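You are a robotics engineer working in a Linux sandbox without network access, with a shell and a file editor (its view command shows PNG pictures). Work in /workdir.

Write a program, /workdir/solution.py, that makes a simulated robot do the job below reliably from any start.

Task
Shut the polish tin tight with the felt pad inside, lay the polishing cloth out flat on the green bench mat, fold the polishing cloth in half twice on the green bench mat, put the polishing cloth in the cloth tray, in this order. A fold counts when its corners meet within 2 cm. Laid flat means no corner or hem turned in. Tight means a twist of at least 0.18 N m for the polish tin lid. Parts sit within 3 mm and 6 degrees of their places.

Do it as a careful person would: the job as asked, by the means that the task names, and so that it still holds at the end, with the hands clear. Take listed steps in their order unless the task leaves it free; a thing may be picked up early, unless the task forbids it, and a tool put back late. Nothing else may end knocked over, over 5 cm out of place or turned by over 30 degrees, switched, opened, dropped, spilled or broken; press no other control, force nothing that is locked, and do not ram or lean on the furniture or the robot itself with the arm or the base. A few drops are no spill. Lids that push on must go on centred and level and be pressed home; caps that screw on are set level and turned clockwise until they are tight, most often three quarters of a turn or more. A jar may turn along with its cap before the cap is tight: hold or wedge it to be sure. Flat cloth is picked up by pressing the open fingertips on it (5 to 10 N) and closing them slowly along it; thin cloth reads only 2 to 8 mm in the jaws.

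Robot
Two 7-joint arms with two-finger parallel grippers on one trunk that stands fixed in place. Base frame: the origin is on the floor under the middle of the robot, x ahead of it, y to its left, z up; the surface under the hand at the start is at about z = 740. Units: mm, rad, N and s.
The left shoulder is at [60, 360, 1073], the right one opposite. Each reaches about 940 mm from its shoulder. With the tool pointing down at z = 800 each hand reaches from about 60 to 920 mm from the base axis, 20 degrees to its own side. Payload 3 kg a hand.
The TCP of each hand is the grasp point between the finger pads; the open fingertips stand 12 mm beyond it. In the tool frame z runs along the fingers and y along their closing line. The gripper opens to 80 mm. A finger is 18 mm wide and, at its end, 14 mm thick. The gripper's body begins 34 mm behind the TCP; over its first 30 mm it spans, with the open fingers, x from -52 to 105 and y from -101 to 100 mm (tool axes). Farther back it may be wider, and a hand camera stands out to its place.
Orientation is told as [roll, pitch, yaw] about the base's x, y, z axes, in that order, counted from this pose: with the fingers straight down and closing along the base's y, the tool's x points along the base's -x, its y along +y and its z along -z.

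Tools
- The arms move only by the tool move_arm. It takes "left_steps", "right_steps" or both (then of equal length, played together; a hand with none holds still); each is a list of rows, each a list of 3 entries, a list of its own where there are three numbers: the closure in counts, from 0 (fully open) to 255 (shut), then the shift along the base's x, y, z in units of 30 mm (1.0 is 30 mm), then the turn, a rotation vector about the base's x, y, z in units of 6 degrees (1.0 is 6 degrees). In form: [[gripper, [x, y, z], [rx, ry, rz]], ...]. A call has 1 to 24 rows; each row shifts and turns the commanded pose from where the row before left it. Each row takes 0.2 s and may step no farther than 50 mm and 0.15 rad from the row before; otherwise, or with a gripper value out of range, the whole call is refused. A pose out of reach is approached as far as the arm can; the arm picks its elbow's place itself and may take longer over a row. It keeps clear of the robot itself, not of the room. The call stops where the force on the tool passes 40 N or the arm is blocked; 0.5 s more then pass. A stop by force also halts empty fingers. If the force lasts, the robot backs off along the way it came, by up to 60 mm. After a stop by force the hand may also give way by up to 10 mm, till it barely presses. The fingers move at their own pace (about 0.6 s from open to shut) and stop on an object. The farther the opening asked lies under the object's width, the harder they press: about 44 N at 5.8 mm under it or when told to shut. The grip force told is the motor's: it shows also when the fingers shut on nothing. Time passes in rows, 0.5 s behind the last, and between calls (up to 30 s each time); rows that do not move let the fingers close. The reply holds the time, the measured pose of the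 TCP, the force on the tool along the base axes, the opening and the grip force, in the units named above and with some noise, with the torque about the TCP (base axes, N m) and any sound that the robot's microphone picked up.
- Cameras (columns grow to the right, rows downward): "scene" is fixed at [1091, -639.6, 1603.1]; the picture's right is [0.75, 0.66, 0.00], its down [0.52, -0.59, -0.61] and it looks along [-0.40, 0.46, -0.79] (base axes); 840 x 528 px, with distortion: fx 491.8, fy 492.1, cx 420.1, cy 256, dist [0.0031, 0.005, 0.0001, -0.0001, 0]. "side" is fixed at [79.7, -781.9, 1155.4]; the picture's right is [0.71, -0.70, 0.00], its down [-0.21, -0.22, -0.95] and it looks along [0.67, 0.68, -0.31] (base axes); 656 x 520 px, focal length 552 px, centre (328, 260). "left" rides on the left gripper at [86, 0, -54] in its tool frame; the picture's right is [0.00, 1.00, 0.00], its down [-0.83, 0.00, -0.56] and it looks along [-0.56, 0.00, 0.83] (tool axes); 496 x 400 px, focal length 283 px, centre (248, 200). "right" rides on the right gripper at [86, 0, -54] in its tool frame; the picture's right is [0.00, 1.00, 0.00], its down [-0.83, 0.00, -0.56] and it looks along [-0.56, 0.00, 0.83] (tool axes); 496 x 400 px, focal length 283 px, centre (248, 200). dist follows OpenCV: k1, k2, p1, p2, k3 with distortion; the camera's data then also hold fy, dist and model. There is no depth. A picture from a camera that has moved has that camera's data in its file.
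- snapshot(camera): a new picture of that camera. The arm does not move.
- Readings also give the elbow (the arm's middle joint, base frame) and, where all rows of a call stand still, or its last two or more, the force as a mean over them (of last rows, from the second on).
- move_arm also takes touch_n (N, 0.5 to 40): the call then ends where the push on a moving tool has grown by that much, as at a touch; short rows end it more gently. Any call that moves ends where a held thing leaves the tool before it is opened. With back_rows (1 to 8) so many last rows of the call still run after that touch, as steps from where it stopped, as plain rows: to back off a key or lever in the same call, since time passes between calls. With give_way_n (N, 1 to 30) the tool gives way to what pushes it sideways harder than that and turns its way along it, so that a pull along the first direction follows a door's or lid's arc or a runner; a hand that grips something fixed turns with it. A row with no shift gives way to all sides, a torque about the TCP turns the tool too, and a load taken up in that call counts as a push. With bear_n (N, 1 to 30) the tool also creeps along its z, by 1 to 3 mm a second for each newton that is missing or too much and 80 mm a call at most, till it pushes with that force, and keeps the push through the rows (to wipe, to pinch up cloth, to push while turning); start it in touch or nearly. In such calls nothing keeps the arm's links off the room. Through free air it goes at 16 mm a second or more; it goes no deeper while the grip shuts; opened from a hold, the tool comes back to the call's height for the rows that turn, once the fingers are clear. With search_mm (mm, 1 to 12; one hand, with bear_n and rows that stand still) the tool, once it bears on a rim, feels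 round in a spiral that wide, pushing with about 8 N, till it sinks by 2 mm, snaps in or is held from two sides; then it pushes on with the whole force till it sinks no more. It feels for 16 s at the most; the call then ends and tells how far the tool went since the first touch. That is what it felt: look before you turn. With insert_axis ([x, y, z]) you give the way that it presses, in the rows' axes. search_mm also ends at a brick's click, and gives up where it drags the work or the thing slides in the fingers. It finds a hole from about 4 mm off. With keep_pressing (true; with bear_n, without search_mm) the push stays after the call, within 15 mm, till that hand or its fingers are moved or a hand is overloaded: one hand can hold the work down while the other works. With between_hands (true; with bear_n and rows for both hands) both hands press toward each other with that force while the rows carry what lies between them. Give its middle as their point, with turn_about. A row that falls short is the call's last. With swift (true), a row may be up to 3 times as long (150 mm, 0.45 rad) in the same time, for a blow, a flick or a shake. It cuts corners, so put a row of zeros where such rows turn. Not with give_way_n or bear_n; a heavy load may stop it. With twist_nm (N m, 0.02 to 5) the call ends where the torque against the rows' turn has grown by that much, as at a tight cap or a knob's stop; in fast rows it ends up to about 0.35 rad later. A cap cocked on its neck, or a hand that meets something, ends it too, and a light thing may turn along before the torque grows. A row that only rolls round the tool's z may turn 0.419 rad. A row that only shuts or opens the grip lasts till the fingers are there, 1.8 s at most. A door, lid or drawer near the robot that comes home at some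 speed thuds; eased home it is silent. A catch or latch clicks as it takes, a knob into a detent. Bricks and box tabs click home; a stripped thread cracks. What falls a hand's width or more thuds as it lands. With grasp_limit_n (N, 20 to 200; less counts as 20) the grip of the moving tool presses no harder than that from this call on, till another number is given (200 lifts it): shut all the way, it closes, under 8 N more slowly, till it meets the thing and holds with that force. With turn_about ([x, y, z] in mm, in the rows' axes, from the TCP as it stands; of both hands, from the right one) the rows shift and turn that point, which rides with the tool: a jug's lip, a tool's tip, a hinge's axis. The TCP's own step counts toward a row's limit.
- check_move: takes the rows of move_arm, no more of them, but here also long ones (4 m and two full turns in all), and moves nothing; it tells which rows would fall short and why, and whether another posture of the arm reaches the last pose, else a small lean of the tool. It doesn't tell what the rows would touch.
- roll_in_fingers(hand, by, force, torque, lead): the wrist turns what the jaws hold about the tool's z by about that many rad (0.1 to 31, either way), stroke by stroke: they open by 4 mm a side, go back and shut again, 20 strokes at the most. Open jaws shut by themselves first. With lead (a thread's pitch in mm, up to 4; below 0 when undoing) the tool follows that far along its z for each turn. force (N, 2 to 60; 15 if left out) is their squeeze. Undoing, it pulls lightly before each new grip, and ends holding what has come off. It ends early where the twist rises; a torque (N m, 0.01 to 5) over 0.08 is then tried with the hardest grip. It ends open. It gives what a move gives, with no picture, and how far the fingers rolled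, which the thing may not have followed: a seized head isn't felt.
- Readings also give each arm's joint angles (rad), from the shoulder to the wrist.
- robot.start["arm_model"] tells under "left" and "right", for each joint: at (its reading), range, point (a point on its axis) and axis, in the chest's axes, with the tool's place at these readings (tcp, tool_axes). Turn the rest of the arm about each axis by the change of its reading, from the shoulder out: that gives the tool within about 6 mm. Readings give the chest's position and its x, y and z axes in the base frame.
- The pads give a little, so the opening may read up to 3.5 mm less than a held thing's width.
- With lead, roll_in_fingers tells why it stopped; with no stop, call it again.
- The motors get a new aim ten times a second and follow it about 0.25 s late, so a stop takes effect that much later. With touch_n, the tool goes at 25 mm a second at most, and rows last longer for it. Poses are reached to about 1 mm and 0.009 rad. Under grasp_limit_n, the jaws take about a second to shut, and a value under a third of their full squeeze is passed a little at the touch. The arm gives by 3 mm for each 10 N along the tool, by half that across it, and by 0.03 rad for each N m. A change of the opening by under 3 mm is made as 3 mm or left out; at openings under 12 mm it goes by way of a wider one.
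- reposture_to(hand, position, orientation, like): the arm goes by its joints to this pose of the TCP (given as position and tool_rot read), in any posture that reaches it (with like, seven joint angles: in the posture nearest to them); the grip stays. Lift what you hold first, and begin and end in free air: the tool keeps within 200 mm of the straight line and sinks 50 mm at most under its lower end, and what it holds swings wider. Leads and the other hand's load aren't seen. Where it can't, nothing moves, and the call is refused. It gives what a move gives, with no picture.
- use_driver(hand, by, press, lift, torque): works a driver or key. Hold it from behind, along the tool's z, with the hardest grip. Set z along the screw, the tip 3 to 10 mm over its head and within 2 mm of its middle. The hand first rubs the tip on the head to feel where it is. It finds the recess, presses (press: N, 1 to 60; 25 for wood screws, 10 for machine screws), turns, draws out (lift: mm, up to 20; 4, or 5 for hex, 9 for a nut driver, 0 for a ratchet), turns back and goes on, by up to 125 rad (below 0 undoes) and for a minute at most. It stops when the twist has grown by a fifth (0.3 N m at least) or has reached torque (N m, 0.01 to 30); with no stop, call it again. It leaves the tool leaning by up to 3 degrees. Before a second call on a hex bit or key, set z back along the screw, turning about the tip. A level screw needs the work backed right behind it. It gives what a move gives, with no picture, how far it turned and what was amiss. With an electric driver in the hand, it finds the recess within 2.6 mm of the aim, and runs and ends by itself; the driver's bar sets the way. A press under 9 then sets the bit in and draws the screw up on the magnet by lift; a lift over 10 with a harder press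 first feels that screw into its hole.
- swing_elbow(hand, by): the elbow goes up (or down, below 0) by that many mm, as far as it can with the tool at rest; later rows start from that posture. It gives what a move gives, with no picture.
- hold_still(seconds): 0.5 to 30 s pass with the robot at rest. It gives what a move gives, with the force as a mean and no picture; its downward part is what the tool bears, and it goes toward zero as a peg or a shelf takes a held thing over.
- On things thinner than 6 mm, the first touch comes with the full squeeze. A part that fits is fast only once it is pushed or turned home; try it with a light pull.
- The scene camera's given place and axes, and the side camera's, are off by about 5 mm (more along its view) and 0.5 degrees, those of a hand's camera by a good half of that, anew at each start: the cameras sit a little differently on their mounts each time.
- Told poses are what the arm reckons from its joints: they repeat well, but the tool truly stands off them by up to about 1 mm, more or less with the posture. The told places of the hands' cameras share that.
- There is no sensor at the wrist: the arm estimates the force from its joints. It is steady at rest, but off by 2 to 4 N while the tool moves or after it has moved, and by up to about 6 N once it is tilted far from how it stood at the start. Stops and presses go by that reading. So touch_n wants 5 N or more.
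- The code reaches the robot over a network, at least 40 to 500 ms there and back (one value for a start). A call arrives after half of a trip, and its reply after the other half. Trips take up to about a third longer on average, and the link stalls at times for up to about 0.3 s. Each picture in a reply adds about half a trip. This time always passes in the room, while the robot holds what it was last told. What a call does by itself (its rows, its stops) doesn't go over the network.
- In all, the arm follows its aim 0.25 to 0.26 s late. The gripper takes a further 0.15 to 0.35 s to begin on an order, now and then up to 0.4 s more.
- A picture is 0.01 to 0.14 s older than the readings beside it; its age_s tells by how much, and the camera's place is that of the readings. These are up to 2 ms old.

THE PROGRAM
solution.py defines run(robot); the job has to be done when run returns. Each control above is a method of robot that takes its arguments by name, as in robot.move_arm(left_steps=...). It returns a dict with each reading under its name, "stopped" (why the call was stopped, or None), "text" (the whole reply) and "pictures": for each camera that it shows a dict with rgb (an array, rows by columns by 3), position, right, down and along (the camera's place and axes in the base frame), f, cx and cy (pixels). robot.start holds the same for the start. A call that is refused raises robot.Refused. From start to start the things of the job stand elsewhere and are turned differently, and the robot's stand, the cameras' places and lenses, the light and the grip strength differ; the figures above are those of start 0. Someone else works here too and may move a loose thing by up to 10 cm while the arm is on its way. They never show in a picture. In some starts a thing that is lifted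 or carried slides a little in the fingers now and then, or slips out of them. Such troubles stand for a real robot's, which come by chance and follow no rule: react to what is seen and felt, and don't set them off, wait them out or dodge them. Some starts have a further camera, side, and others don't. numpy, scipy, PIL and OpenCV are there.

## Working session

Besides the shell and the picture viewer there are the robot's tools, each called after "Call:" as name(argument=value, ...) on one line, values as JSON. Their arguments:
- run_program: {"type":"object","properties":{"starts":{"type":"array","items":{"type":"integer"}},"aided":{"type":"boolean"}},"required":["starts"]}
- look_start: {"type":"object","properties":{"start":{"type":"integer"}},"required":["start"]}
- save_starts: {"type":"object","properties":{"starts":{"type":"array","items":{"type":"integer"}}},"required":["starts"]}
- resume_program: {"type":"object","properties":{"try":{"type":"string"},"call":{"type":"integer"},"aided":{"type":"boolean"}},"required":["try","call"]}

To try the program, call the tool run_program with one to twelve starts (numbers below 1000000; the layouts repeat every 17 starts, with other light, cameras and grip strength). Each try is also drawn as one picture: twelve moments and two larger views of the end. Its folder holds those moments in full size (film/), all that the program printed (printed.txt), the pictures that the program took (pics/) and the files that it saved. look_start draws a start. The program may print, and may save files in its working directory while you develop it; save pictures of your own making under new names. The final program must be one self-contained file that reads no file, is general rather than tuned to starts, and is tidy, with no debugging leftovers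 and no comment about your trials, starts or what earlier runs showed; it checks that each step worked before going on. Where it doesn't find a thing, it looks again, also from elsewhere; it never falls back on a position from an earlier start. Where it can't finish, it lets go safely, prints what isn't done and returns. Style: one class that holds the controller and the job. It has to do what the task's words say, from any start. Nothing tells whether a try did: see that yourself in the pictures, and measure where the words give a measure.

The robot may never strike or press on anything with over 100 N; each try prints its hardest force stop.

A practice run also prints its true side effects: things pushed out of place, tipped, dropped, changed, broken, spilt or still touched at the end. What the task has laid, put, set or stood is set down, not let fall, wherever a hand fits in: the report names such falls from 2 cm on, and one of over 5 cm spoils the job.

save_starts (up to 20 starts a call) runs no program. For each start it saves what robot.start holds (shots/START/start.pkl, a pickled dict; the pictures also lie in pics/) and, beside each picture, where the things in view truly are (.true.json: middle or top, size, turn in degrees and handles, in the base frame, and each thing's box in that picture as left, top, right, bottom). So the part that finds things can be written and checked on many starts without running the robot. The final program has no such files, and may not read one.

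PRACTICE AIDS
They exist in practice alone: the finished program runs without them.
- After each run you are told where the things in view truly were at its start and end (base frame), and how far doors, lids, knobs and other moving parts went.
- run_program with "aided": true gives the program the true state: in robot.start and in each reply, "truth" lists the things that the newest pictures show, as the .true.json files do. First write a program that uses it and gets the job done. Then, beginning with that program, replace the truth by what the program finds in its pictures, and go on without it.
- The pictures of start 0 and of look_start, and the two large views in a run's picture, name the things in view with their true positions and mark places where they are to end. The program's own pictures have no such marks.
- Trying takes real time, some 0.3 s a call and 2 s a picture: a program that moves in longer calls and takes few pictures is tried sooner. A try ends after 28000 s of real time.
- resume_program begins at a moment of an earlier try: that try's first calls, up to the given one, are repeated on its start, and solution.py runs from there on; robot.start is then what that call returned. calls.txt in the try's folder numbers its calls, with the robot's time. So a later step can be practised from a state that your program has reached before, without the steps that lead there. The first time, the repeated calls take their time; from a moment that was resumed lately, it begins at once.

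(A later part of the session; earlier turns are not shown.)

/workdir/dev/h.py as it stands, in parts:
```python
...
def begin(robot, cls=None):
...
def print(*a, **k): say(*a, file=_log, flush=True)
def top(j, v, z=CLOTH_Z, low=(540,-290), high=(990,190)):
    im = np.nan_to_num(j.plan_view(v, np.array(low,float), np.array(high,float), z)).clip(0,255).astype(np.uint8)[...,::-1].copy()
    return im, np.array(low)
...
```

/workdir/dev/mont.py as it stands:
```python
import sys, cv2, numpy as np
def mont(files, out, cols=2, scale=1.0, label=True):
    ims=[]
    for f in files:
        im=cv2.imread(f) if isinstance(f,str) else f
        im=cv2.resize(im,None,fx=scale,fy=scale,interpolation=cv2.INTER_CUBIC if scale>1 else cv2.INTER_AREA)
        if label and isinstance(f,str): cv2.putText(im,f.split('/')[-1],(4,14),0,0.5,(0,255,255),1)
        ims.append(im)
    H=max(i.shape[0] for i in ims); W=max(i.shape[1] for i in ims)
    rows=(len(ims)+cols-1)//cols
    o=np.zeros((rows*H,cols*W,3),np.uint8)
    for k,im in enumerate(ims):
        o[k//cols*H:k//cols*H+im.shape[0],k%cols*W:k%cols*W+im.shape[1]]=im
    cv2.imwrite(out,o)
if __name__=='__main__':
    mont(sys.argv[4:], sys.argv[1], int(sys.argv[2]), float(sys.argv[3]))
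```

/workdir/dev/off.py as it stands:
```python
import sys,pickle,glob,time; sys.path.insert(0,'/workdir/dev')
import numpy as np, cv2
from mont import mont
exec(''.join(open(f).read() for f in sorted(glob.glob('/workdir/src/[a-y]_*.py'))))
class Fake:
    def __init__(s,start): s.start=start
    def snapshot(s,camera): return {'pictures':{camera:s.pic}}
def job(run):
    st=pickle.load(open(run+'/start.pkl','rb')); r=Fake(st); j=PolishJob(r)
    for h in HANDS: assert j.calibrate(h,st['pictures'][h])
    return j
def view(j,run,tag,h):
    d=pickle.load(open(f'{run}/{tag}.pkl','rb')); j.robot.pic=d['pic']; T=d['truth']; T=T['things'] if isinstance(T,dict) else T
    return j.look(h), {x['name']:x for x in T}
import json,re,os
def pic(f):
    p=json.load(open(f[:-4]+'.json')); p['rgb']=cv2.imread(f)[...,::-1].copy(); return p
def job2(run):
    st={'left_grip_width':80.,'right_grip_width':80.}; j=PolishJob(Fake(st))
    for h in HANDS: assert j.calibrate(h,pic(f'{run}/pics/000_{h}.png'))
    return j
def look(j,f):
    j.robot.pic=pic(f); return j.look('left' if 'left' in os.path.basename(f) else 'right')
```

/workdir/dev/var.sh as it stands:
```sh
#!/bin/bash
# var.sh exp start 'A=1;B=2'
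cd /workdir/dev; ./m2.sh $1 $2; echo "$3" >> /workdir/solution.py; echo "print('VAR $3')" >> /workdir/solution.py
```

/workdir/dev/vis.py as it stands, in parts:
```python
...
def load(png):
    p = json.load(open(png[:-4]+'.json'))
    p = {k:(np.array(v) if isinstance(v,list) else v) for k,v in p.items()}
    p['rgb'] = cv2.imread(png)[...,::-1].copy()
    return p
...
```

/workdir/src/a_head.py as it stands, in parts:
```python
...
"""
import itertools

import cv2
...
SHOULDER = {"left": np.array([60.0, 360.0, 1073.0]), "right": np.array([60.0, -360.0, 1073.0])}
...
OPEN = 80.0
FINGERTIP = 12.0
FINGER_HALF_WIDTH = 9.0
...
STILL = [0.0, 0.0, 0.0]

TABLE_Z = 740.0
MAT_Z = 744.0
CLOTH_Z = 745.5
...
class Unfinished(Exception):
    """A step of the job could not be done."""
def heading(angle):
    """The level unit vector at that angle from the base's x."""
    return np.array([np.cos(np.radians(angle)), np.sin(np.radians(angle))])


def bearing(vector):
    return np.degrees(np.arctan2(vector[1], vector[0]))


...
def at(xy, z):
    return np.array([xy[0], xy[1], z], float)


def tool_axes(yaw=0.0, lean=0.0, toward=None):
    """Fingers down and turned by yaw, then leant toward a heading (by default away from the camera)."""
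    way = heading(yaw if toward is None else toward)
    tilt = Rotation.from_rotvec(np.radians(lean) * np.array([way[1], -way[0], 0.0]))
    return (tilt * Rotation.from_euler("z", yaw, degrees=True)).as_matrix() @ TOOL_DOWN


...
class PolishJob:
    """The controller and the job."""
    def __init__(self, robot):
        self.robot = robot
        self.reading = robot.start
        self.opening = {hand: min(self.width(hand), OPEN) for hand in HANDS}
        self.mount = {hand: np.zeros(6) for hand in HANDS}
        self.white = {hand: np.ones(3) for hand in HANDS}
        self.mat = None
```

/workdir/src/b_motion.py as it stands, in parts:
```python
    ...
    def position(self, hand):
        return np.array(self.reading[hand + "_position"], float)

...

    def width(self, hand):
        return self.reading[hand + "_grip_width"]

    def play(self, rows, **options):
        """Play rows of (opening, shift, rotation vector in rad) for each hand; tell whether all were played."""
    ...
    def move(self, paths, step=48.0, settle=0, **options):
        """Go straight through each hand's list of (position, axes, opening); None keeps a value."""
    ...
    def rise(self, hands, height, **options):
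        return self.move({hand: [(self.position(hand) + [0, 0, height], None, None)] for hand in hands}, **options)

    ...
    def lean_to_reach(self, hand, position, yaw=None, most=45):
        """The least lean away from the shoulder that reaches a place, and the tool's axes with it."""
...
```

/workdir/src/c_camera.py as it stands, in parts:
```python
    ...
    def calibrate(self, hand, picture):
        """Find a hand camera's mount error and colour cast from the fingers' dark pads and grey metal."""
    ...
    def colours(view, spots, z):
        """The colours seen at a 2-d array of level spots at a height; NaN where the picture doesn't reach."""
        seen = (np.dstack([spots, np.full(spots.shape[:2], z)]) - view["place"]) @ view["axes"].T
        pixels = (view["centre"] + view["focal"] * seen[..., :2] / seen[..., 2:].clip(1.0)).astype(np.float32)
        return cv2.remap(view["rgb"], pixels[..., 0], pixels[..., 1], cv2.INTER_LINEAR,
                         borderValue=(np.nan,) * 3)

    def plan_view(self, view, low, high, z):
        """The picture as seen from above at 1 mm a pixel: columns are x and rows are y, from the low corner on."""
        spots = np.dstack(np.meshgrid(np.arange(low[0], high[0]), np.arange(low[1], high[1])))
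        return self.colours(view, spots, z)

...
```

View /workdir/v/m.png

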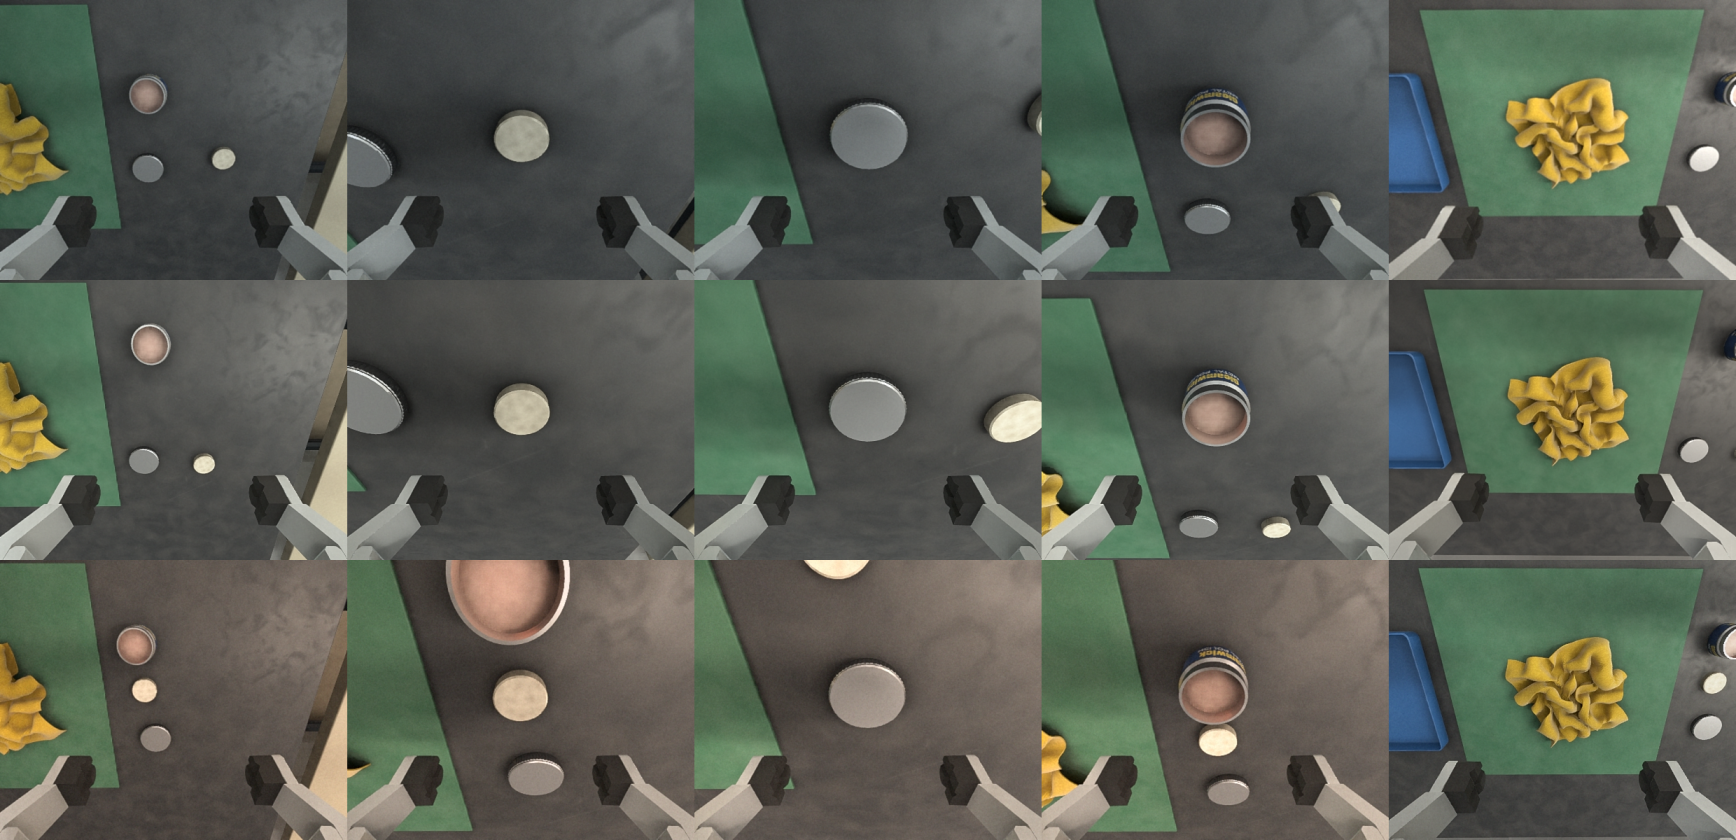

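```bash
cd /workdir; ls runs/098_start43 | head -30; tail -5 runs/098_start43/printed.txt; head -c 600 runs/098_start43/calls.txt; cat dev/m2.sh; cat dev/e32.py; sed -n 1,60p dev/e63.py; python - <<'E'
import pickle
d=pickle.load(open('runs/053_start0/tin.pkl','rb')); T=d['truth']; T=T['things'] if isinstance(T,dict) else T
for x in T: print({k:v for k,v in x.items() if k not in('box',)})
E
```

```text
calls.txt
d004_spread.png
d011_spread.png
d018_spread.png
d025_spread.png
d030_spread.png
d035_spread.png
d040_spread.png
d045_spread.png
d050_spread.png
d055_spread.png
d060_spread.png
d065_spread.png
d070_spread.png
d087_folded.png
d095_folded.png
d103_folded.png
d111_folded.png
d137_fold2.png
film
film.png
log.txt
pics
printed.txt
solution.py
1 3.7 s move_arm
2 3.9 s snapshot
3 5.8 s move_arm
4 6.0 s snapshot
5 8.8 s move_arm
6 13.5 s move_arm
7 14.6 s move_arm
8 17.4 s move_arm
9 17.7 s snapshot
10 20.3 s move_arm
11 20.5 s snapshot
12 24.3 s move_arm
13 29.8 s move_arm
14 30.7 s move_arm
15 32.6 s move_arm
16 32.8 s snapshot
17 35.6 s move_arm
18 35.8 s snapshot
19 38.8 s move_arm
20 43.9 s move_arm
21 44.9 s move_arm
22 47.4 s move_arm
23 47.6 s snapshot
24 50.4 s move_arm
25 50.6 s snapshot
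26 53.5 s move_arm
27 57.2 s move_arm
28 58.3 s move_arm
29 60.7 s move_arm
30 60.9 s snapshot
31 63.5 s move_arm
32 66.4 s move_arm
33 67.#!/bin/bash
# m2.sh exp.py [start whose calibration a resumed run uses]
cd /workdir/dev
cat /workdir/src/[a-y]_*.py h.py > /workdir/solution.py
python - "$2" >> /workdir/solution.py <<'P'
import sys,glob
from off import *
s=sys.argv[1] or '0'
for r in sorted(glob.glob(f'/workdir/runs/*_start{s}')):
    if os.path.exists(r+'/pics/000_left.png') and os.path.exists(r+'/pics/000_right.png'):
        j=job2(r); print('CAL =',{h:(j.mount[h].tolist(),j.white[h].tolist()) for h in HANDS}); break
P
cat $1 >> /workdir/solution.py
def run(robot):
    b = B(robot); b.quiet=True
    phi=18; d=u2(-phi); n=u2(90-phi)
    o=np.array([684,-187.])-n[:2]*6
    T={'right':(o,n[:2],-phi,5)}
    b.go(right=([690,-170,850],ori(-phi),cnt(40)))
    b.snap('right')
    rep=rake(b,T,40,8,rows=4)
    print(rep['right_position'],rep['right_grip_width'],rep['right_finger_force'])
    b.snap('right')
    p=b.pos('right')
    b.go(right=[(p+[0,-5,30],ori(-phi),255),([710,-200,825],ori(-phi),255)],step=15)
    b.snap('right'); show(b,'side')
    b.go(right=[([750,-280,835],ori(-5),255),([765,-350,830],ori(),255)],step=15)
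    show(b,'side')
    b.go(right=[([765,-430,795],ori(),255),([765,-472,768],ori(),255)],step=15)
    show(b,'side'); b.snap('right')
    unrake(b,{'right':(o,np.array([0,1.]),0,0)},30,z=766)
    b.go(right=([690,-415,1000],ori(0,-10),None))
    show(b,'scene'); b.snap('side')
def tilt(ax, deg, toward):
    w = heading(toward); return Rotation.from_rotvec(np.radians(deg)*np.array([w[1],-w[0],0])).as_matrix() @ ax
def run(robot):
    j = begin(robot, Dev); j.mat=np.array([[552,-267],[979,168.]])
    outline, tips = PolishJob.folded_corners(j, heading(-SKEW))
    hem, back = tips[:2].mean(0), tips[2:].mean(0); way = unit(back-hem); side = np.array([-way[1], way[0]])
    st = [np.mean([j.edge_on(outline, spot + s*CLOTH_SIDE/2*side, side) for s in (-1,1)], 0) for spot in (hem+40*way, back-40*way)]
    hem = hem + side*((st[0]-hem)@side + LEAD[0]); back = j.edge_on(outline, back + side*((st[1]-back)@side + LEAD[1]), way); way = unit(back-hem); b = bearing(way)
    def R(b, trail, out): return tilt(tool_axes(b+90, trail), out, b+180)
    view = j.peer_at({"left": (hem, way)})["left"]
    e = np.array([j.layer_edges(view, hem + a*side, way, 30.0) for a in (-26.,26.)]); lower, upper = e[:,0].max(), e.sum(1).min(); print('edges', e.ravel())
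    hem = hem + way*(max(lower+3.5, upper-8.5)+3.8)
    ax = R(b, LEAN, 0); spot = back + way*(4 - W/2) - 12*ax[:2,2]
    j.move({'left':[j.parked('left')], 'right':[(at(spot,830.),ax,W)]}); j.move({'right':[(at(spot,766.),ax,W)]})
    j.play({'right': [(W,STILL,STILL)]*7 + [(W*(1-i/4), at(-way*W/8,0), STILL) for i in (1,2,3,4)] + [(0.,STILL,STILL)]}, bear_n=7., insert_axis=[0,0,-1], grasp_limit_n=200)
    j.play({'right': [(0.0,[0,0,2],STILL)]*2 + [(0.0,STILL,STILL)]*3}); print('rake', j.width('right'), j.position('right'))
    tip = j.position('right') + 12*j.axes('right')[:,2]
    j.move({'left':[(at(back-300*way,960.), tool_axes(b,22), OPEN)], 'right':[(tip+[0,0,6]-12*R(b,15,OUT)[:,2], R(b,15,OUT), None)]}); im,low = top(j, j.look('left')); dump(j,im,'raked')
    la = tool_axes(b, 24.); j.move({'left':[(at(hem-30*way,830.), la, 48.)]}); j.pinch({'left':(hem,la)}, 48.)
    mid, half = (hem+tip[:2])/2, np.linalg.norm(tip[:2]-hem)/2 + PULL; print('span', 2*half)
    def pair(mid, z, b, trail, out):
        ax = R(b, trail, out); w = heading(b)
        return {'left': (at(mid-half*w, z), tool_axes(b, 24.), None), 'right': (at(mid+half*w, z-12)-12*ax[:,2], ax, None)}
    j.carry([pair(mid, 810., b, 15, OUT), pair(mid, 945., b, 15, OUT)], step=20.)
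    spine = j.mat[0] + [130., 60.]; w = heading(262.)
    poses = [pair(spine-w*k, z, -8., 18, OUT if k>150 else OUT2) for k, z in LAY_PATH]
    j.carry(poses[:1], step=25., settle=3); print('widths', [j.width(h) for h in HANDS]); gaps2(cloth(j))
    j.carry(poses[1:], step=18.); shot(j,'scene','laid')
    j.move({h: [(None,None,24.)] for h in HANDS}, settle=1); j.rise(HANDS, 60.)
    survey(j,'fold2'); gaps2(cloth(j))
{'name': 'polish tin', 'centre': [675.0, 250.0, 760.0], 'size': [56.0, 56.0, 40.0], 'yaw': -78.0, 'tilt': 0, 'foot_top_z': [740.0, 780.0]}
{'name': 'felt pad', 'centre': [795.0, 379.0, 746.0], 'size': [42.0, 42.0, 12.0], 'yaw': -65.0, 'tilt': 0, 'foot_top_z': [740.0, 752.0]}
{'name': 'polish tin lid', 'centre': [816.0, 239.0, 746.0], 'size': [58.0, 58.0, 12.0], 'yaw': -101.0, 'tilt': 0, 'foot_top_z': [740.0, 752.0]}
{'name': 'polishing cloth', 'centre': [765.0, -29.0, 759.0], 'corners': [[660.0, 30.0, 745.0], [696.0, -147.0, 745.0], [876.0, -73.0, 768.0], [822.0, 87.0, 745.0]], 'top_z': 794.0, 'own_corners': [[660.0, 30.0, 745.0], [696.0, -147.0, 745.0], [853.0, -97.0, 745.0], [822.0, 87.0, 745.0]], 'lies_open': 0.33}
{'name': 'green bench mat', 'top': [765.0, -50.0, 744.0], 'size': [430.0, 410.0], 'yaw': -90.0}
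{'name': 'cloth tray', 'top': [765.0, -415.0, 744.0], 'size': [229.0, 229.0], 'yaw': -90.0}
{'name': 'cloth tray', 'centre': [765.0, -415.0, 755.0], 'size': [235.0, 235.0, 30.0], 'yaw': -90.0, 'tilt': 0, 'foot_top_z': [740.0, 770.0]}
```

```bash
cd /workdir; cat dev/off.py | head -30
cat > src/d_tin.py <<'E'
    # --------------------------------------------------------------- the tin

    def circles(self, view, radius, z, spot, reach):
        """The likely centres of a level circle that is brighter inside, near a spot; the clearest first."""
        low = np.round(spot - reach - radius)
        shade = np.log(self.plan_view(view, low, spot + reach + radius, z).mean(2) + 10.0)
        slopes = np.nan_to_num(np.dstack(np.gradient(cv2.GaussianBlur(shade, (0, 0), 1.0))[::-1]))
        score = np.mean([np.roll((-slopes @ way).clip(-0.04, 0.04), -np.round(radius * way[::-1]).astype(int), (0, 1))
                         for way in map(heading, range(0, 360, 10))], axis=0)
        peaks = np.argwhere((score == maximum_filter(score, 25)) & (score > 0.015))
        return peaks[np.argsort(-score[tuple(peaks.T)])][:3, ::-1] + low

    def fit_circle(self, view, radius, z, centre):
        """The centre and radius of the circle nearest to a guess, and the share of it that is seen."""
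        ways = np.array([heading(angle) for angle in range(0, 360, 5)])
        for span in (3.0, 1.6):
            radii = radius + np.arange(-span, span + 0.01, 0.1)
            shade = np.nan_to_num(self.colours(view, centre + ways[:, None] * radii[:, None], z).mean(2))
            fall = -np.gradient(gaussian_filter1d(shade, 3.0, axis=1), axis=1)
            weight = (fall - 0.6 * fall.max(1, keepdims=True)).clip(1e-9)
            points = centre + ways * (weight @ radii / weight.sum(1))[:, None]
            fit = least_squares(lambda circle: np.linalg.norm(points - circle[:2], axis=1) - circle[2],
                                [*centre, radius], loss="cauchy", f_scale=0.3)
            centre, radius = fit.x[:2], fit.x[2]
        return centre, radius, np.mean(np.abs(fit.fun) < 0.45)

E
sed -i 's/^from scipy.ndimage import .*/from scipy.ndimage import gaussian_filter1d, map_coordinates, maximum_filter, minimum_filter1d/' src/a_head.py
cat > dev/t1.py <<'E'
import glob,pickle,time
exec(''.join(open(f).read() for f in sorted(glob.glob('/workdir/src/[a-y]_*.py'))))
np.set_printoptions(precision=2,suppress=True,linewidth=200)
D={'pad':('felt pad',20.8,752),'lid':('polish tin lid',28.9,752),'tin':('polish tin',25.95,780)}
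class R:
    def snapshot(s,camera): return {'pictures':{camera:s.pic}}
E={}
for s in range(12):
    r=R(); r.start=pickle.load(open(f'../runs/053_start{s}/start.pkl','rb')); j=PolishJob(r); j.calibrate('left',r.start['pictures']['left']); line=[]
    for t,(n,rad,z) in D.items():
        for v in ('survey',t):
            d=pickle.load(open(f'../runs/053_start{s}/{v}.pkl','rb')); r.pic=d['pic']; T=d['truth']; T=T['things'] if isinstance(T,dict) else T
            tr=np.array([x for x in T if x['name']==n][0]['centre'][:2]); view=j.look('left'); t0=time.time()
            C=j.circles(view,rad,z,np.array([765.,300]) if v=='survey' else tr,220 if v=='survey' else 100)
            F=[j.fit_circle(view,rad,z,c) for c in C]
            line.append(f'{t[0]}{v[0]}:'+'/'.join(('*' if np.linalg.norm(c-tr)<4 else '')+f'{r_-rad:.1f},{sh:.1f}' for c,r_,sh in F))
            for c,r_,sh in F:
                if np.linalg.norm(c-tr)<4: E.setdefault((t,v),[]).append([*(c-tr),r_,sh])
    print(s,' '.join(line))
for k,v in E.items(): print(k,len(v),np.mean(v,0),np.std(v,0))
E
cd dev; time python t1.py
```

```text
import sys,pickle,glob,time; sys.path.insert(0,'/workdir/dev')
import numpy as np, cv2
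from mont import mont
exec(''.join(open(f).read() for f in sorted(glob.glob('/workdir/src/[a-y]_*.py'))))
class Fake:
    def __init__(s,start): s.start=start
    def snapshot(s,camera): return {'pictures':{camera:s.pic}}
def job(run):
    st=pickle.load(open(run+'/start.pkl','rb')); r=Fake(st); j=PolishJob(r)
    for h in HANDS: assert j.calibrate(h,st['pictures'][h])
    return j
def view(j,run,tag,h):
    d=pickle.load(open(f'{run}/{tag}.pkl','rb')); j.robot.pic=d['pic']; T=d['truth']; T=T['things'] if isinstance(T,dict) else T
    return j.look(h), {x['name']:x for x in T}
import json,re,os
def pic(f):
    p=json.load(open(f[:-4]+'.json')); p['rgb']=cv2.imread(f)[...,::-1].copy(); return p
def job2(run):
    st={'left_grip_width':80.,'right_grip_width':80.}; j=PolishJob(Fake(st))
    for h in HANDS: assert j.calibrate(h,pic(f'{run}/pics/000_{h}.png'))
    return j
def look(j,f):
    j.robot.pic=pic(f); return j.look('left' if 'left' in os.path.basename(f) else 'right')
0 ps:*0.3,0.9/*0.3,0.9/*0.3,0.9 pp:*-0.1,1.0/*-0.1,1.0/*-0.1,1.0 ls:0.3,0.9/0.3,0.9/0.3,0.9 ll:*0.0,0.7/*0.0,0.7/*0.0,0.7 ts:0.7,0.9/0.7,0.9/0.6,0.9 tt:*0.1,1.0/-1.0,0.5/-0.1,0.5
1 ps:*0.1,0.9/*0.1,0.9/*0.1,0.9 pp:*-0.2,1.0/*-0.2,1.0/*-0.2,1.0 ls:*-0.1,0.9/*-0.1,0.9/*-0.1,0.8 ll:*-0.2,0.7/*-0.2,0.7/*-0.2,0.7 ts:0.3,0.9/0.3,0.9/0.3,0.9 tt:*-0.2,1.0/-1.6,0.6/0.1,0.4
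2 ps:*0.1,1.0/*0.1,1.0/*0.1,1.0 pp:*-0.3,1.0/*-0.3,1.0/*-0.3,1.0 ls:*0.2,0.7/*0.2,0.7/*0.2,0.7 ll:*-0.1,0.8/*-0.1,0.8/*-0.1,0.8 ts:0.6,0.8/*0.0,1.0/-0.2,0.5 tt:*-0.2,1.0/-0.1,0.4/-0.3,0.5
3 ps:*0.1,1.0/*0.1,1.0/*0.1,1.0 pp:*-0.1,0.9/*-0.1,0.9/*-0.1,0.9 ls:-0.3,1.0/*0.2,0.8/*0.2,0.8 ll:*0.0,0.7/*0.0,0.7/*0.0,0.6 ts:0.6,0.8/0.6,0.8/0.6,0.8 tt:*-0.0,1.0/-1.3,0.5/0.4,0.5
4 ps:*0.0,0.9/*0.0,0.9/*0.0,1.0 pp:*-0.2,0.9/*-0.2,0.9/*-0.2,0.9 ls:*-0.1,0.8/*-0.1,0.8/*-0.1,0.7 ll:*-0.0,0.7/*-0.0,0.7/*-0.2,0.7 ts:0.4,0.8/0.4,0.8/0.4,0.8 tt:*0.0,1.0/-1.7,0.6/0.6,0.4
5 ps:*-0.0,0.9/*-0.0,0.9/*-0.0,0.9 pp:*-0.3,1.0/*-0.3,1.0/*-0.3,1.0 ls:*0.0,0.7/*0.0,0.7/*0.0,0.7 ll:*-0.1,0.7/*-0.2,0.6/*-0.1,0.7 ts:0.4,0.8/0.4,0.8/0.4,0.7 tt:*-0.2,1.0/0.8,0.3/0.2,0.5
6 ps:*0.1,0.9/*0.1,0.9/*0.1,0.9 pp:*-0.0,1.0/*-0.0,1.0/*-0.0,1.0 ls:*0.1,0.9/*0.1,0.9/*0.1,0.9 ll:*0.1,0.7/*0.1,0.8/*0.1,0.7 ts:0.5,0.9/0.5,0.9/0.5,0.9 tt:*0.1,1.0/-1.4,0.6
7 ps:*0.3,1.0/*0.3,1.0/*0.3,1.0 pp:*0.1,1.0/*0.1,1.0/*0.1,1.0 ls:*0.5,0.9/*0.6,0.9/*0.5,0.9 ll:*0.3,0.7/*0.3,0.7/*0.3,0.7 ts:0.9,0.9/0.9,0.9/0.9,0.9 tt:*0.1,1.0/-1.0,0.5/-1.3,0.4
8 ps:*0.1,1.0/*0.1,1.0/*0.1,1.0 pp:*-0.2,1.0/*-0.2,1.0/*-0.2,1.0 ls:*0.0,0.8/*-0.0,0.8/*-0.0,0.8 ll:*0.0,0.7/*0.0,0.7/*0.0,0.7 ts:0.4,0.8/0.4,0.8/0.4,0.8 tt:*-0.2,1.0/-1.8,0.6/0.0,0.5
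9 ps:*0.2,0.9/*0.2,0.9/*0.2,0.9 pp:*0.0,1.0/*0.0,1.0/*0.0,1.0 ls:*0.4,0.8/*0.4,0.8/*0.3,0.8 ll:*0.3,0.7/*0.3,0.7/*0.3,0.7 ts:0.7,0.8/0.7,0.8/*0.2,1.0 tt:*0.1,1.0/-0.4,0.4/0.0,0.4
10 ps:*0.1,1.0/*0.1,1.0/*0.1,1.0 pp:*-0.0,1.0/*-0.0,1.0/*-0.0,1.0 ls:*0.3,0.9/*0.3,0.9/*0.3,0.9 ll:*0.0,0.7/*0.0,0.7/*-0.0,0.7 ts:0.7,0.9/0.7,0.9/0.7,0.9 tt:*0.1,1.0/-1.1,0.5/-0.5,0.5
11 ps:*0.3,1.0/*0.4,1.0/*0.4,1.0 pp:*0.1,1.0/*0.1,1.0/*0.1,1.0 ls:*0.4,0.9/*0.4,0.9/*0.4,0.9 ll:*-0.0,0.8/*-0.0,0.8/*-0.0,0.8 ts:0.8,0.9/0.8,0.9/0.8,0.9 tt:*0.1,1.0/-1.9,0.6/-0.6,0.5
('pad', 'survey') 36 [-0.1   0.21 20.94  0.96] [1.61 0.73 0.11 0.04]
('pad', 'pad') 36 [-0.76  0.41 20.7   0.97] [0.94 0.34 0.12 0.02]
('lid', 'lid') 36 [-0.44  0.3  28.92  0.71] [0.69 0.48 0.14 0.04]
('tin', 'tin') 12 [ 0.14  0.35 25.93  0.97] [0.84 0.48 0.13 0.01]
('lid', 'survey') 32 [-0.65  0.64 29.08  0.83] [1.24 0.73 0.2  0.07]
('tin', 'survey') 2 [ 1.45 -0.66 26.05  0.99] [0.82 0.35 0.05 0.01]
real	0m30.520s
user	0m13.287s
sys	0m17.083s
```

```bash
cd /workdir; grep -l twist_nm dev/*.py; grep -n -B3 -A3 twist_nm dev/$(cd dev; grep -l twist_nm *.py | tail -1) | head -40
python - <<'E'
import re
s=open('src/a_head.py').read()
s=s.replace('import itertools\n','import collections\nimport itertools\n')
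s=s.replace('TABLE_Z = 740.0\n','''Disc = collections.namedtuple("Disc", "name radius top")
PAD = Disc("felt pad", 20.8, 752.0)
LID = Disc("lid", 28.9, 752.0)
TIN = Disc("tin", 25.95, 780.0)
PAD_IN_TIN = Disc("felt pad", 20.8, 779.0)
LID_ON_TIN = Disc("lid", 28.9, 782.0)
HOVER_Z = 822.0
TABLE_Z = 740.0
''')
s=s.replace('        self.mat = None\n','        self.mat = None\n        self.view = None\n        self.neighbours = []\n')
open('src/a_head.py','w').write(s)
s=open('src/b_motion.py').read()
s=s.replace('''    def width(self, hand):''','''    def yaw(self, hand):
        """The hand's turn about the vertical, counted within the wrist's range."""
        low = -235.0 if hand == "left" else -125.0
        return (bearing(-self.axes(hand)[:, 0]) - low) % 360.0 + low

    def width(self, hand):''')
open('src/b_motion.py','w').write(s)
E
cat > src/d_tin.py <<'E'
    # --------------------------------------------------------------- the tin

    def fit_circle(self, view, disc, centre):
        """The centre and radius of a bright top's edge nearest to a guess, and the share of it that is clear."""
        ways, radius = np.array([heading(angle) for angle in range(0, 360, 5)]), disc.radius
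        for span in (3.0, 1.6):
            radii = radius + np.arange(-span, span + 0.01, 0.1)
            shade = np.log(self.colours(view, centre + ways[:, None] * radii[:, None], disc.top).mean(2) + 10.0)
            fall = np.nan_to_num(-np.gradient(gaussian_filter1d(shade, 3.0, axis=1), 0.1, axis=1))
            weight = (fall - 0.6 * fall.max(1, keepdims=True)).clip(1e-9)
            points = centre + ways * (weight @ radii / weight.sum(1))[:, None]
            fit = least_squares(lambda circle: np.linalg.norm(points - circle[:2], axis=1) - circle[2],
                                [*centre, radius], loss="cauchy", f_scale=0.3)
            centre, radius = fit.x[:2], fit.x[2]
        return centre, radius, np.mean((np.abs(fit.fun) < 0.8) & (fall.max(1) > 0.05))

    def circles(self, view, disc, spot, reach):
        """Fits of the few places near a spot that look most like a disc's top."""
        low, high = np.round(spot - reach - disc.radius), spot + reach + disc.radius
        shade = np.log(self.plan_view(view, low, high, disc.top).mean(2) + 10.0)
        slopes = np.nan_to_num(np.dstack(np.gradient(cv2.GaussianBlur(shade, (0, 0), 1.0))[::-1]))
        score = sum(np.roll(np.tanh(slopes @ way.astype(np.float32) / -0.06),
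                            -np.round(disc.radius * way[::-1]).astype(int), (0, 1))
                    for way in map(heading, range(0, 360, 10)))
        peaks = np.argwhere((score == maximum_filter(score, 25)) & (score > 10.0))
        return [self.fit_circle(view, disc, peak[::-1] + low) for peak in peaks[np.argsort(-score[tuple(peaks.T)])][:4]]

    def discs_seen(self, disc, spot, reach, tolerance=0.8):
        """The centres near a spot where the last picture shows a disc of the right size."""
        fits = sorted(self.circles(self.view, disc, spot, reach), key=lambda fit: abs(fit[1] - disc.radius))
        print("   seen", disc.name, [(c, round(r - disc.radius, 1), round(s, 2)) for c, r, s in fits])
        return [centre for centre, radius, share in fits if abs(radius - disc.radius) < tolerance and share > 0.7]

    def search(self, disc, last):
        """Yield where a disc may be: first where it was last, then what is seen from several places beside the mat."""
        if last is not None:
            yield last
        beside = np.array([self.mat[:, 0].mean(), self.mat[1, 1] + 130.0])
        for offset in ((0, 0), (-90, -60), (90, -60), (0, 120)):
            spot = beside + offset
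            self.move({"left": [(at(spot - [75, 0], 1000.0), tool_axes(0, -10), None)]}, settle=2)
            self.view = self.look("left")
            found = {kind: self.discs_seen(kind, spot, 210.0, 1.5) for kind in (PAD, LID, TIN)}
            self.neighbours = sum(found.values(), [])
            yield from found[disc]

    def clearance(self, spot, own):
        """How far a spot is from the nearest of the round things, leaving out the one at its own place."""
        return min([np.linalg.norm(spot - other) for other in self.neighbours if np.linalg.norm(own - other) > 25.0],
                   default=np.inf)

    def free_yaw(self, centre):
        """The yaw that keeps the open fingers round a centre clear of its neighbours."""
        def room(yaw):
            return min(85.0, *(self.clearance(centre + side * heading(yaw + 90.0), centre) for side in (-50.0, 50.0)))
        return max((0, -20, 20, -40, 40, -60, 60, -80, 80), key=room)

    def locate(self, disc, last=None, yaw=None):
        """Bring the left hand beside a disc and give its centre as seen from close by."""
        for guess in self.search(disc, last):
            for _ in range(3):
                turn = self.free_yaw(guess) if yaw is None else yaw
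                spot = at(guess + 48.0 * heading(turn), HOVER_Z)
                self.move({"left": [(spot, self.lean_to_reach("left", spot, turn, 20)[1], None)]}, settle=2)
                self.view = self.look("left")
                seen = self.discs_seen(disc, guess, 100.0)
                if not seen:
                    break
                if np.linalg.norm(seen[0] - guess) < 12.0:
                    return seen[0]
                guess = seen[0]
        raise Unfinished(f"the {disc.name} is not found")

    def holds(self, disc):
        return self.opening["left"] == 0.0 and abs(self.width("left") + 1.0 - 2.0 * disc.radius) < 5.0

    def release(self, disc):
        self.move({"left": [(None, None, 2.0 * disc.radius + 11.0)]}, settle=2)
        self.move({"left": [(at(self.position("left"), HOVER_Z), None, None)]})
        self.move({"left": [(None, None, OPEN)]})

    def take(self, disc, depth, grip):
        """Pick a disc off the bench, its top that deep below the TCP; one too far out is first set nearer."""
        for _ in range(6):
            centre = self.locate(disc)
            outward = bearing(centre - SHOULDER["left"][:2])
            lean, axes = self.lean_to_reach("left", at(centre, disc.top), most=26)
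            if not lean:
                axes = tool_axes(self.yaw("left"))
            place = at(centre - 8.0 * axes[:2, 2], disc.top + depth + FINGER_HALF_WIDTH * np.sin(np.radians(lean)))
            opening = min(2.0 * disc.radius + 20.0, OPEN)
            if (self.move({"left": [(at(place, HOVER_Z), axes, opening), (at(place, 800.0), axes, opening)]})
                    and self.move({"left": [(place, axes, opening)]}, step=10.0, settle=1, touch_n=12.0)):
                self.move({"left": [(None, None, 0.0)]}, settle=2, grasp_limit_n=grip)
                print("   gripped", self.width("left"), lean)
            if self.holds(disc) and self.move({"left": [(at(place, 805.0), axes, None)]}, step=12.0):
                if not lean:
                    return
                spots = [SHOULDER["left"][:2] + 770.0 * heading(outward + turn) for turn in (0, 3, -3, 6, -6, 9, 12)]
                spot = max(spots, key=lambda spot: min(self.clearance(spot, centre), spot[1] - self.mat[1, 1] + 60, 100))
                self.move({"left": [(at(spot, 805.0), axes, None), (at(spot, place[2]), axes, None)]}, step=12.0)
            self.release(disc)
        raise Unfinished(f"the {disc.name} can't be picked up")

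    def set_on_tin(self, disc, depth, tin, touch_z):
        """Lower a held disc into or onto the tin; tell whether the touch came at the right height."""
        yaw = self.yaw("left")
        for _ in range(3):
            tin = self.locate(TIN, tin, yaw)
            if not self.holds(disc):
                break
            hand, camera = self.position("left"), self.view["place"][:2]
            fits = self.circles(self.view, disc._replace(top=hand[2] - depth), hand[:2], 12.0)
            print("   held", [(c - hand[:2], round(r - disc.radius, 2), round(s, 2)) for c, r, s in fits])
            offset = np.zeros(2)
            if fits and fits[0][2] > 0.4:
                offset = camera + (fits[0][0] - camera) * disc.radius / fits[0][1] - hand[:2]
            print("   offset", offset, "tin", tin)
            spot, axes = tin - offset, tool_axes(yaw)
            self.move({"left": [(at(spot, HOVER_Z), axes, None), (at(spot, touch_z + 14.0), axes, None)]}, 20.0, 2)
            self.move({"left": [(at(spot, touch_z - 6.0), axes, None)]}, step=2.0, touch_n=6.0)
            print("   touch", self.position("left"), self.reading["stopped"])
            if not self.holds(disc):
                break
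            if self.reading["stopped"] and abs(self.position("left")[2] - touch_z) < 3.0:
                return True
            self.move({"left": [(at(spot, HOVER_Z), axes, None)]}, step=12.0)
        return False

    def screw_lid(self):
        """Turn the held lid clockwise, pressing on the tin so that it stays put; tell whether it came tight."""
        axis = self.position("left")
        for _ in range(4):
            turn = np.radians(-190.0 - self.yaw("left")) / 17
            self.play({"left": [(0.0, STILL, STILL)] * 7 + [(0.0, STILL, [0, 0, turn])] * 17},
                      bear_n=30.0, twist_nm=0.24)
            print("   turned", self.yaw("left"), self.position("left"), self.reading["left_force"], self.reading["left_moment"], self.reading["stopped"])
            tight = "torque" in (self.reading["stopped"] or "")
            self.rise(["left"], 0.3 * max(self.reading["left_force"][2], 0.0), settle=2)
            self.move({"left": [(None, None, 72.0)]}, settle=2)
            if tight:
                return True
            place = at(axis, self.position("left")[2])
            self.move({"left": [(place, tool_axes(-50.0), None), (place, tool_axes(90.0), None)]}, settle=3)
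            self.move({"left": [(None, None, 0.0)]}, settle=2)
            if not self.holds(LID):
                break
        return False

    def shut_tin(self):
        tin = self.locate(TIN)
        for attempt in itertools.count():
            if self.discs_seen(PAD_IN_TIN, tin, 6.0, 1.2):
                break
            if attempt == 5:
                raise Unfinished("the felt pad is not in the tin")
            self.take(PAD, 6.0, 20.0)
            if self.set_on_tin(PAD, 6.0, tin, TIN.top + FINGERTIP):
                self.rise(["left"], 2.5)
            self.release(PAD)
            tin = self.locate(TIN, tin)
        for attempt in range(5):
            self.take(LID, 2.0, 200.0)
            if self.set_on_tin(LID, 2.0, tin, 787.6):
                break
            self.release(LID)
        tin = self.position("left")[:2]
        self.screw_lid()
        self.release(LID)
        self.move({"left": [(at(tin + [48, 0], 850.0), tool_axes(-90), None), (None, tool_axes(0), None)]}, settle=2)
        self.view = self.look("left")
        self.discs_seen(LID_ON_TIN, tin, 20.0)

E
cat > dev/e66.py <<'E'
def T(j):
    print('   TRUE', {k[-3:]:(v['centre'],v['tilt'],v['yaw']) for k,v in j.robot.truth.items() if k in('polish tin','felt pad','polish tin lid')}, 't',j.robot.t)
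class D3(Dev):
    def locate(s,d,*a):
        c=super().locate(d,*a); print(' LOCATE',d.name,c); T(s); return c
    def look(s,h):
        v=super().look(h); cv2.imwrite(f'd{s.robot.n:03d}.png', v['rgb'].clip(0,255).astype(np.uint8)[...,::-1]); return v
def run(robot):
    j = begin(robot, D3); j.mat=np.array([[552,-267],[979,168.]])
    j.shut_tin(); print(j.robot.truth['polish tin lid'])
E
dev/var.sh e66.py 0 'X=1'
```

```text
dev/e33.py
dev/e34.py
dev/e35.py
dev/e36.py
dev/e37.py
dev/e38.py
7-    b.go(left=([675,246,830],ori(-80),0)); R=ori(60)
8-    b.go(left=([675,246,830],R,0),wait=2)
9-    for thr in (0.05,0.1,0.15):
10:        b.raw(left_steps=[[0,Z,Z]]*3+[[0,Z,[0,0,-0.25]]]*8,twist_nm=thr); print('air',thr,b.last['stopped'],b.last['left_moment'])
11-    b.go(left=([675,246,783],R,0),step=15)
12-    b.raw(left_steps=[[255,Z,Z]])
13-    for thr in (0.15,0.2,0.25,0.3,0.35):
14-        b.raw(left_steps=[[255,Z,Z]]*8,bear_n=30,keep_pressing=True); m0=b.last['left_moment'][2]
15:        b.raw(left_steps=[[255,Z,Z]]*3+[[255,Z,[0,0,-0.25]]]*8,bear_n=30,twist_nm=thr); print(thr,m0,b.last['stopped'],b.last['left_moment'],b.last['left_force'],b.last['left_tool_rot']); st()
```

Call:
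run_program(starts=[0,9], aided=true)

```text
start 0: the program ran to its end; ended at 74 s after 42 calls; force stops 0; side effects: none; picture: runs/099_start0/film.png
truly, at the start (base frame, mm): polish tin middle [675.0, 250.0, 760.0], turned -78.0 degrees; felt pad middle [795.0, 379.0, 746.0], turned -65.0 degrees; polish tin lid middle [816.0, 239.0, 746.0], turned -101.0 degrees; polishing cloth middle [765.0, -29.0, 759.0], its own corners [[660.0, 30.0, 745.0], [696.0, -147.0, 745.0], [853.0, -97.0, 745.0], [822.0, 87.0, 745.0]], 33% lying open; green bench mat top [765.0, -50.0, 744.0], turned -90.0 degrees; cloth tray top [765.0, -415.0, 744.0], turned -90.0 degrees; cloth tray middle [765.0, -415.0, 755.0], turned -90.0 degrees
truly, at the end (base frame, mm): polish tin middle [676.0, 249.0, 760.0], turned -76.0 degrees; felt pad middle [795.0, 379.0, 746.0], turned -65.0 degrees; polish tin lid middle [676.0, 249.0, 776.0], turned -90.0 degrees; polishing cloth middle [765.0, -29.0, 759.0], its own corners [[660.0, 30.0, 745.0], [696.0, -147.0, 745.0], [853.0, -97.0, 745.0], [822.0, 87.0, 745.0]], 33% lying open; green bench mat top [765.0, -50.0, 744.0], turned -90.0 degrees; cloth tray top [765.0, -415.0, 744.0], turned -90.0 degrees; cloth tray middle [765.0, -415.0, 755.0], turned -90.0 degrees

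start 9: the program crashed; ended at 89 s after 65 calls; force stops 0; side effects: none; picture: runs/099_start9/film.png
truly, at the start (base frame, mm): polish tin middle [662.0, 237.0, 760.0], turned -115.0 degrees; felt pad middle [740.0, 241.0, 746.0], turned -95.0 degrees; polish tin lid middle [840.0, 257.0, 746.0], turned -87.0 degrees; polishing cloth middle [765.0, -29.0, 759.0], its own corners [[660.0, 30.0, 745.0], [696.0, -147.0, 745.0], [853.0, -96.0, 745.0], [822.0, 88.0, 745.0]], 33% lying open; green bench mat top [765.0, -50.0, 744.0], turned -90.0 degrees; cloth tray top [765.0, -415.0, 744.0], turned -90.0 degrees; cloth tray middle [765.0, -415.0, 755.0], turned -90.0 degrees; scrap tray middle [735.0, 890.0, 757.0], turned -90.0 degrees
truly, at the end (base frame, mm): polish tin middle [662.0, 238.0, 760.0], turned -115.0 degrees; felt pad middle [740.0, 241.0, 746.0], turned -95.0 degrees; polish tin lid middle [662.0, 238.0, 780.0], turned -86.0 degrees; polishing cloth middle [765.0, -29.0, 759.0], its own corners [[660.0, 30.0, 745.0], [696.0, -147.0, 745.0], [853.0, -96.0, 745.0], [822.0, 88.0, 745.0]], 33% lying open; green bench mat top [765.0, -50.0, 744.0], turned -90.0 degrees; cloth tray top [765.0, -415.0, 744.0], turned -90.0 degrees; cloth tray middle [765.0, -415.0, 755.0], turned -90.0 degrees
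Traceback (most recent call last):
  File "solution.py", line 824, in run
    j.shut_tin(); print(j.robot.truth['polish tin lid'])
    ~~~~~~~~~~^^
  File "solution.py", line 408, in shut_tin
    self.take(LID, 2.0, 200.0)
    ~~~~~~~~~^^^^^^^^^^^^^^^^^
  File "solution.py", line 330, in take
    centre = self.locate(disc)
  File "solution.py", line 819, in locate
    c=super().locate(d,*a); print(' LOCATE',d.name,c); T(s); return c
  File "solution.py", line 317, in locate
    raise Unfinished(f"the {disc.name} is not found")
<run_path>.Unfinished: the lid is not found
```

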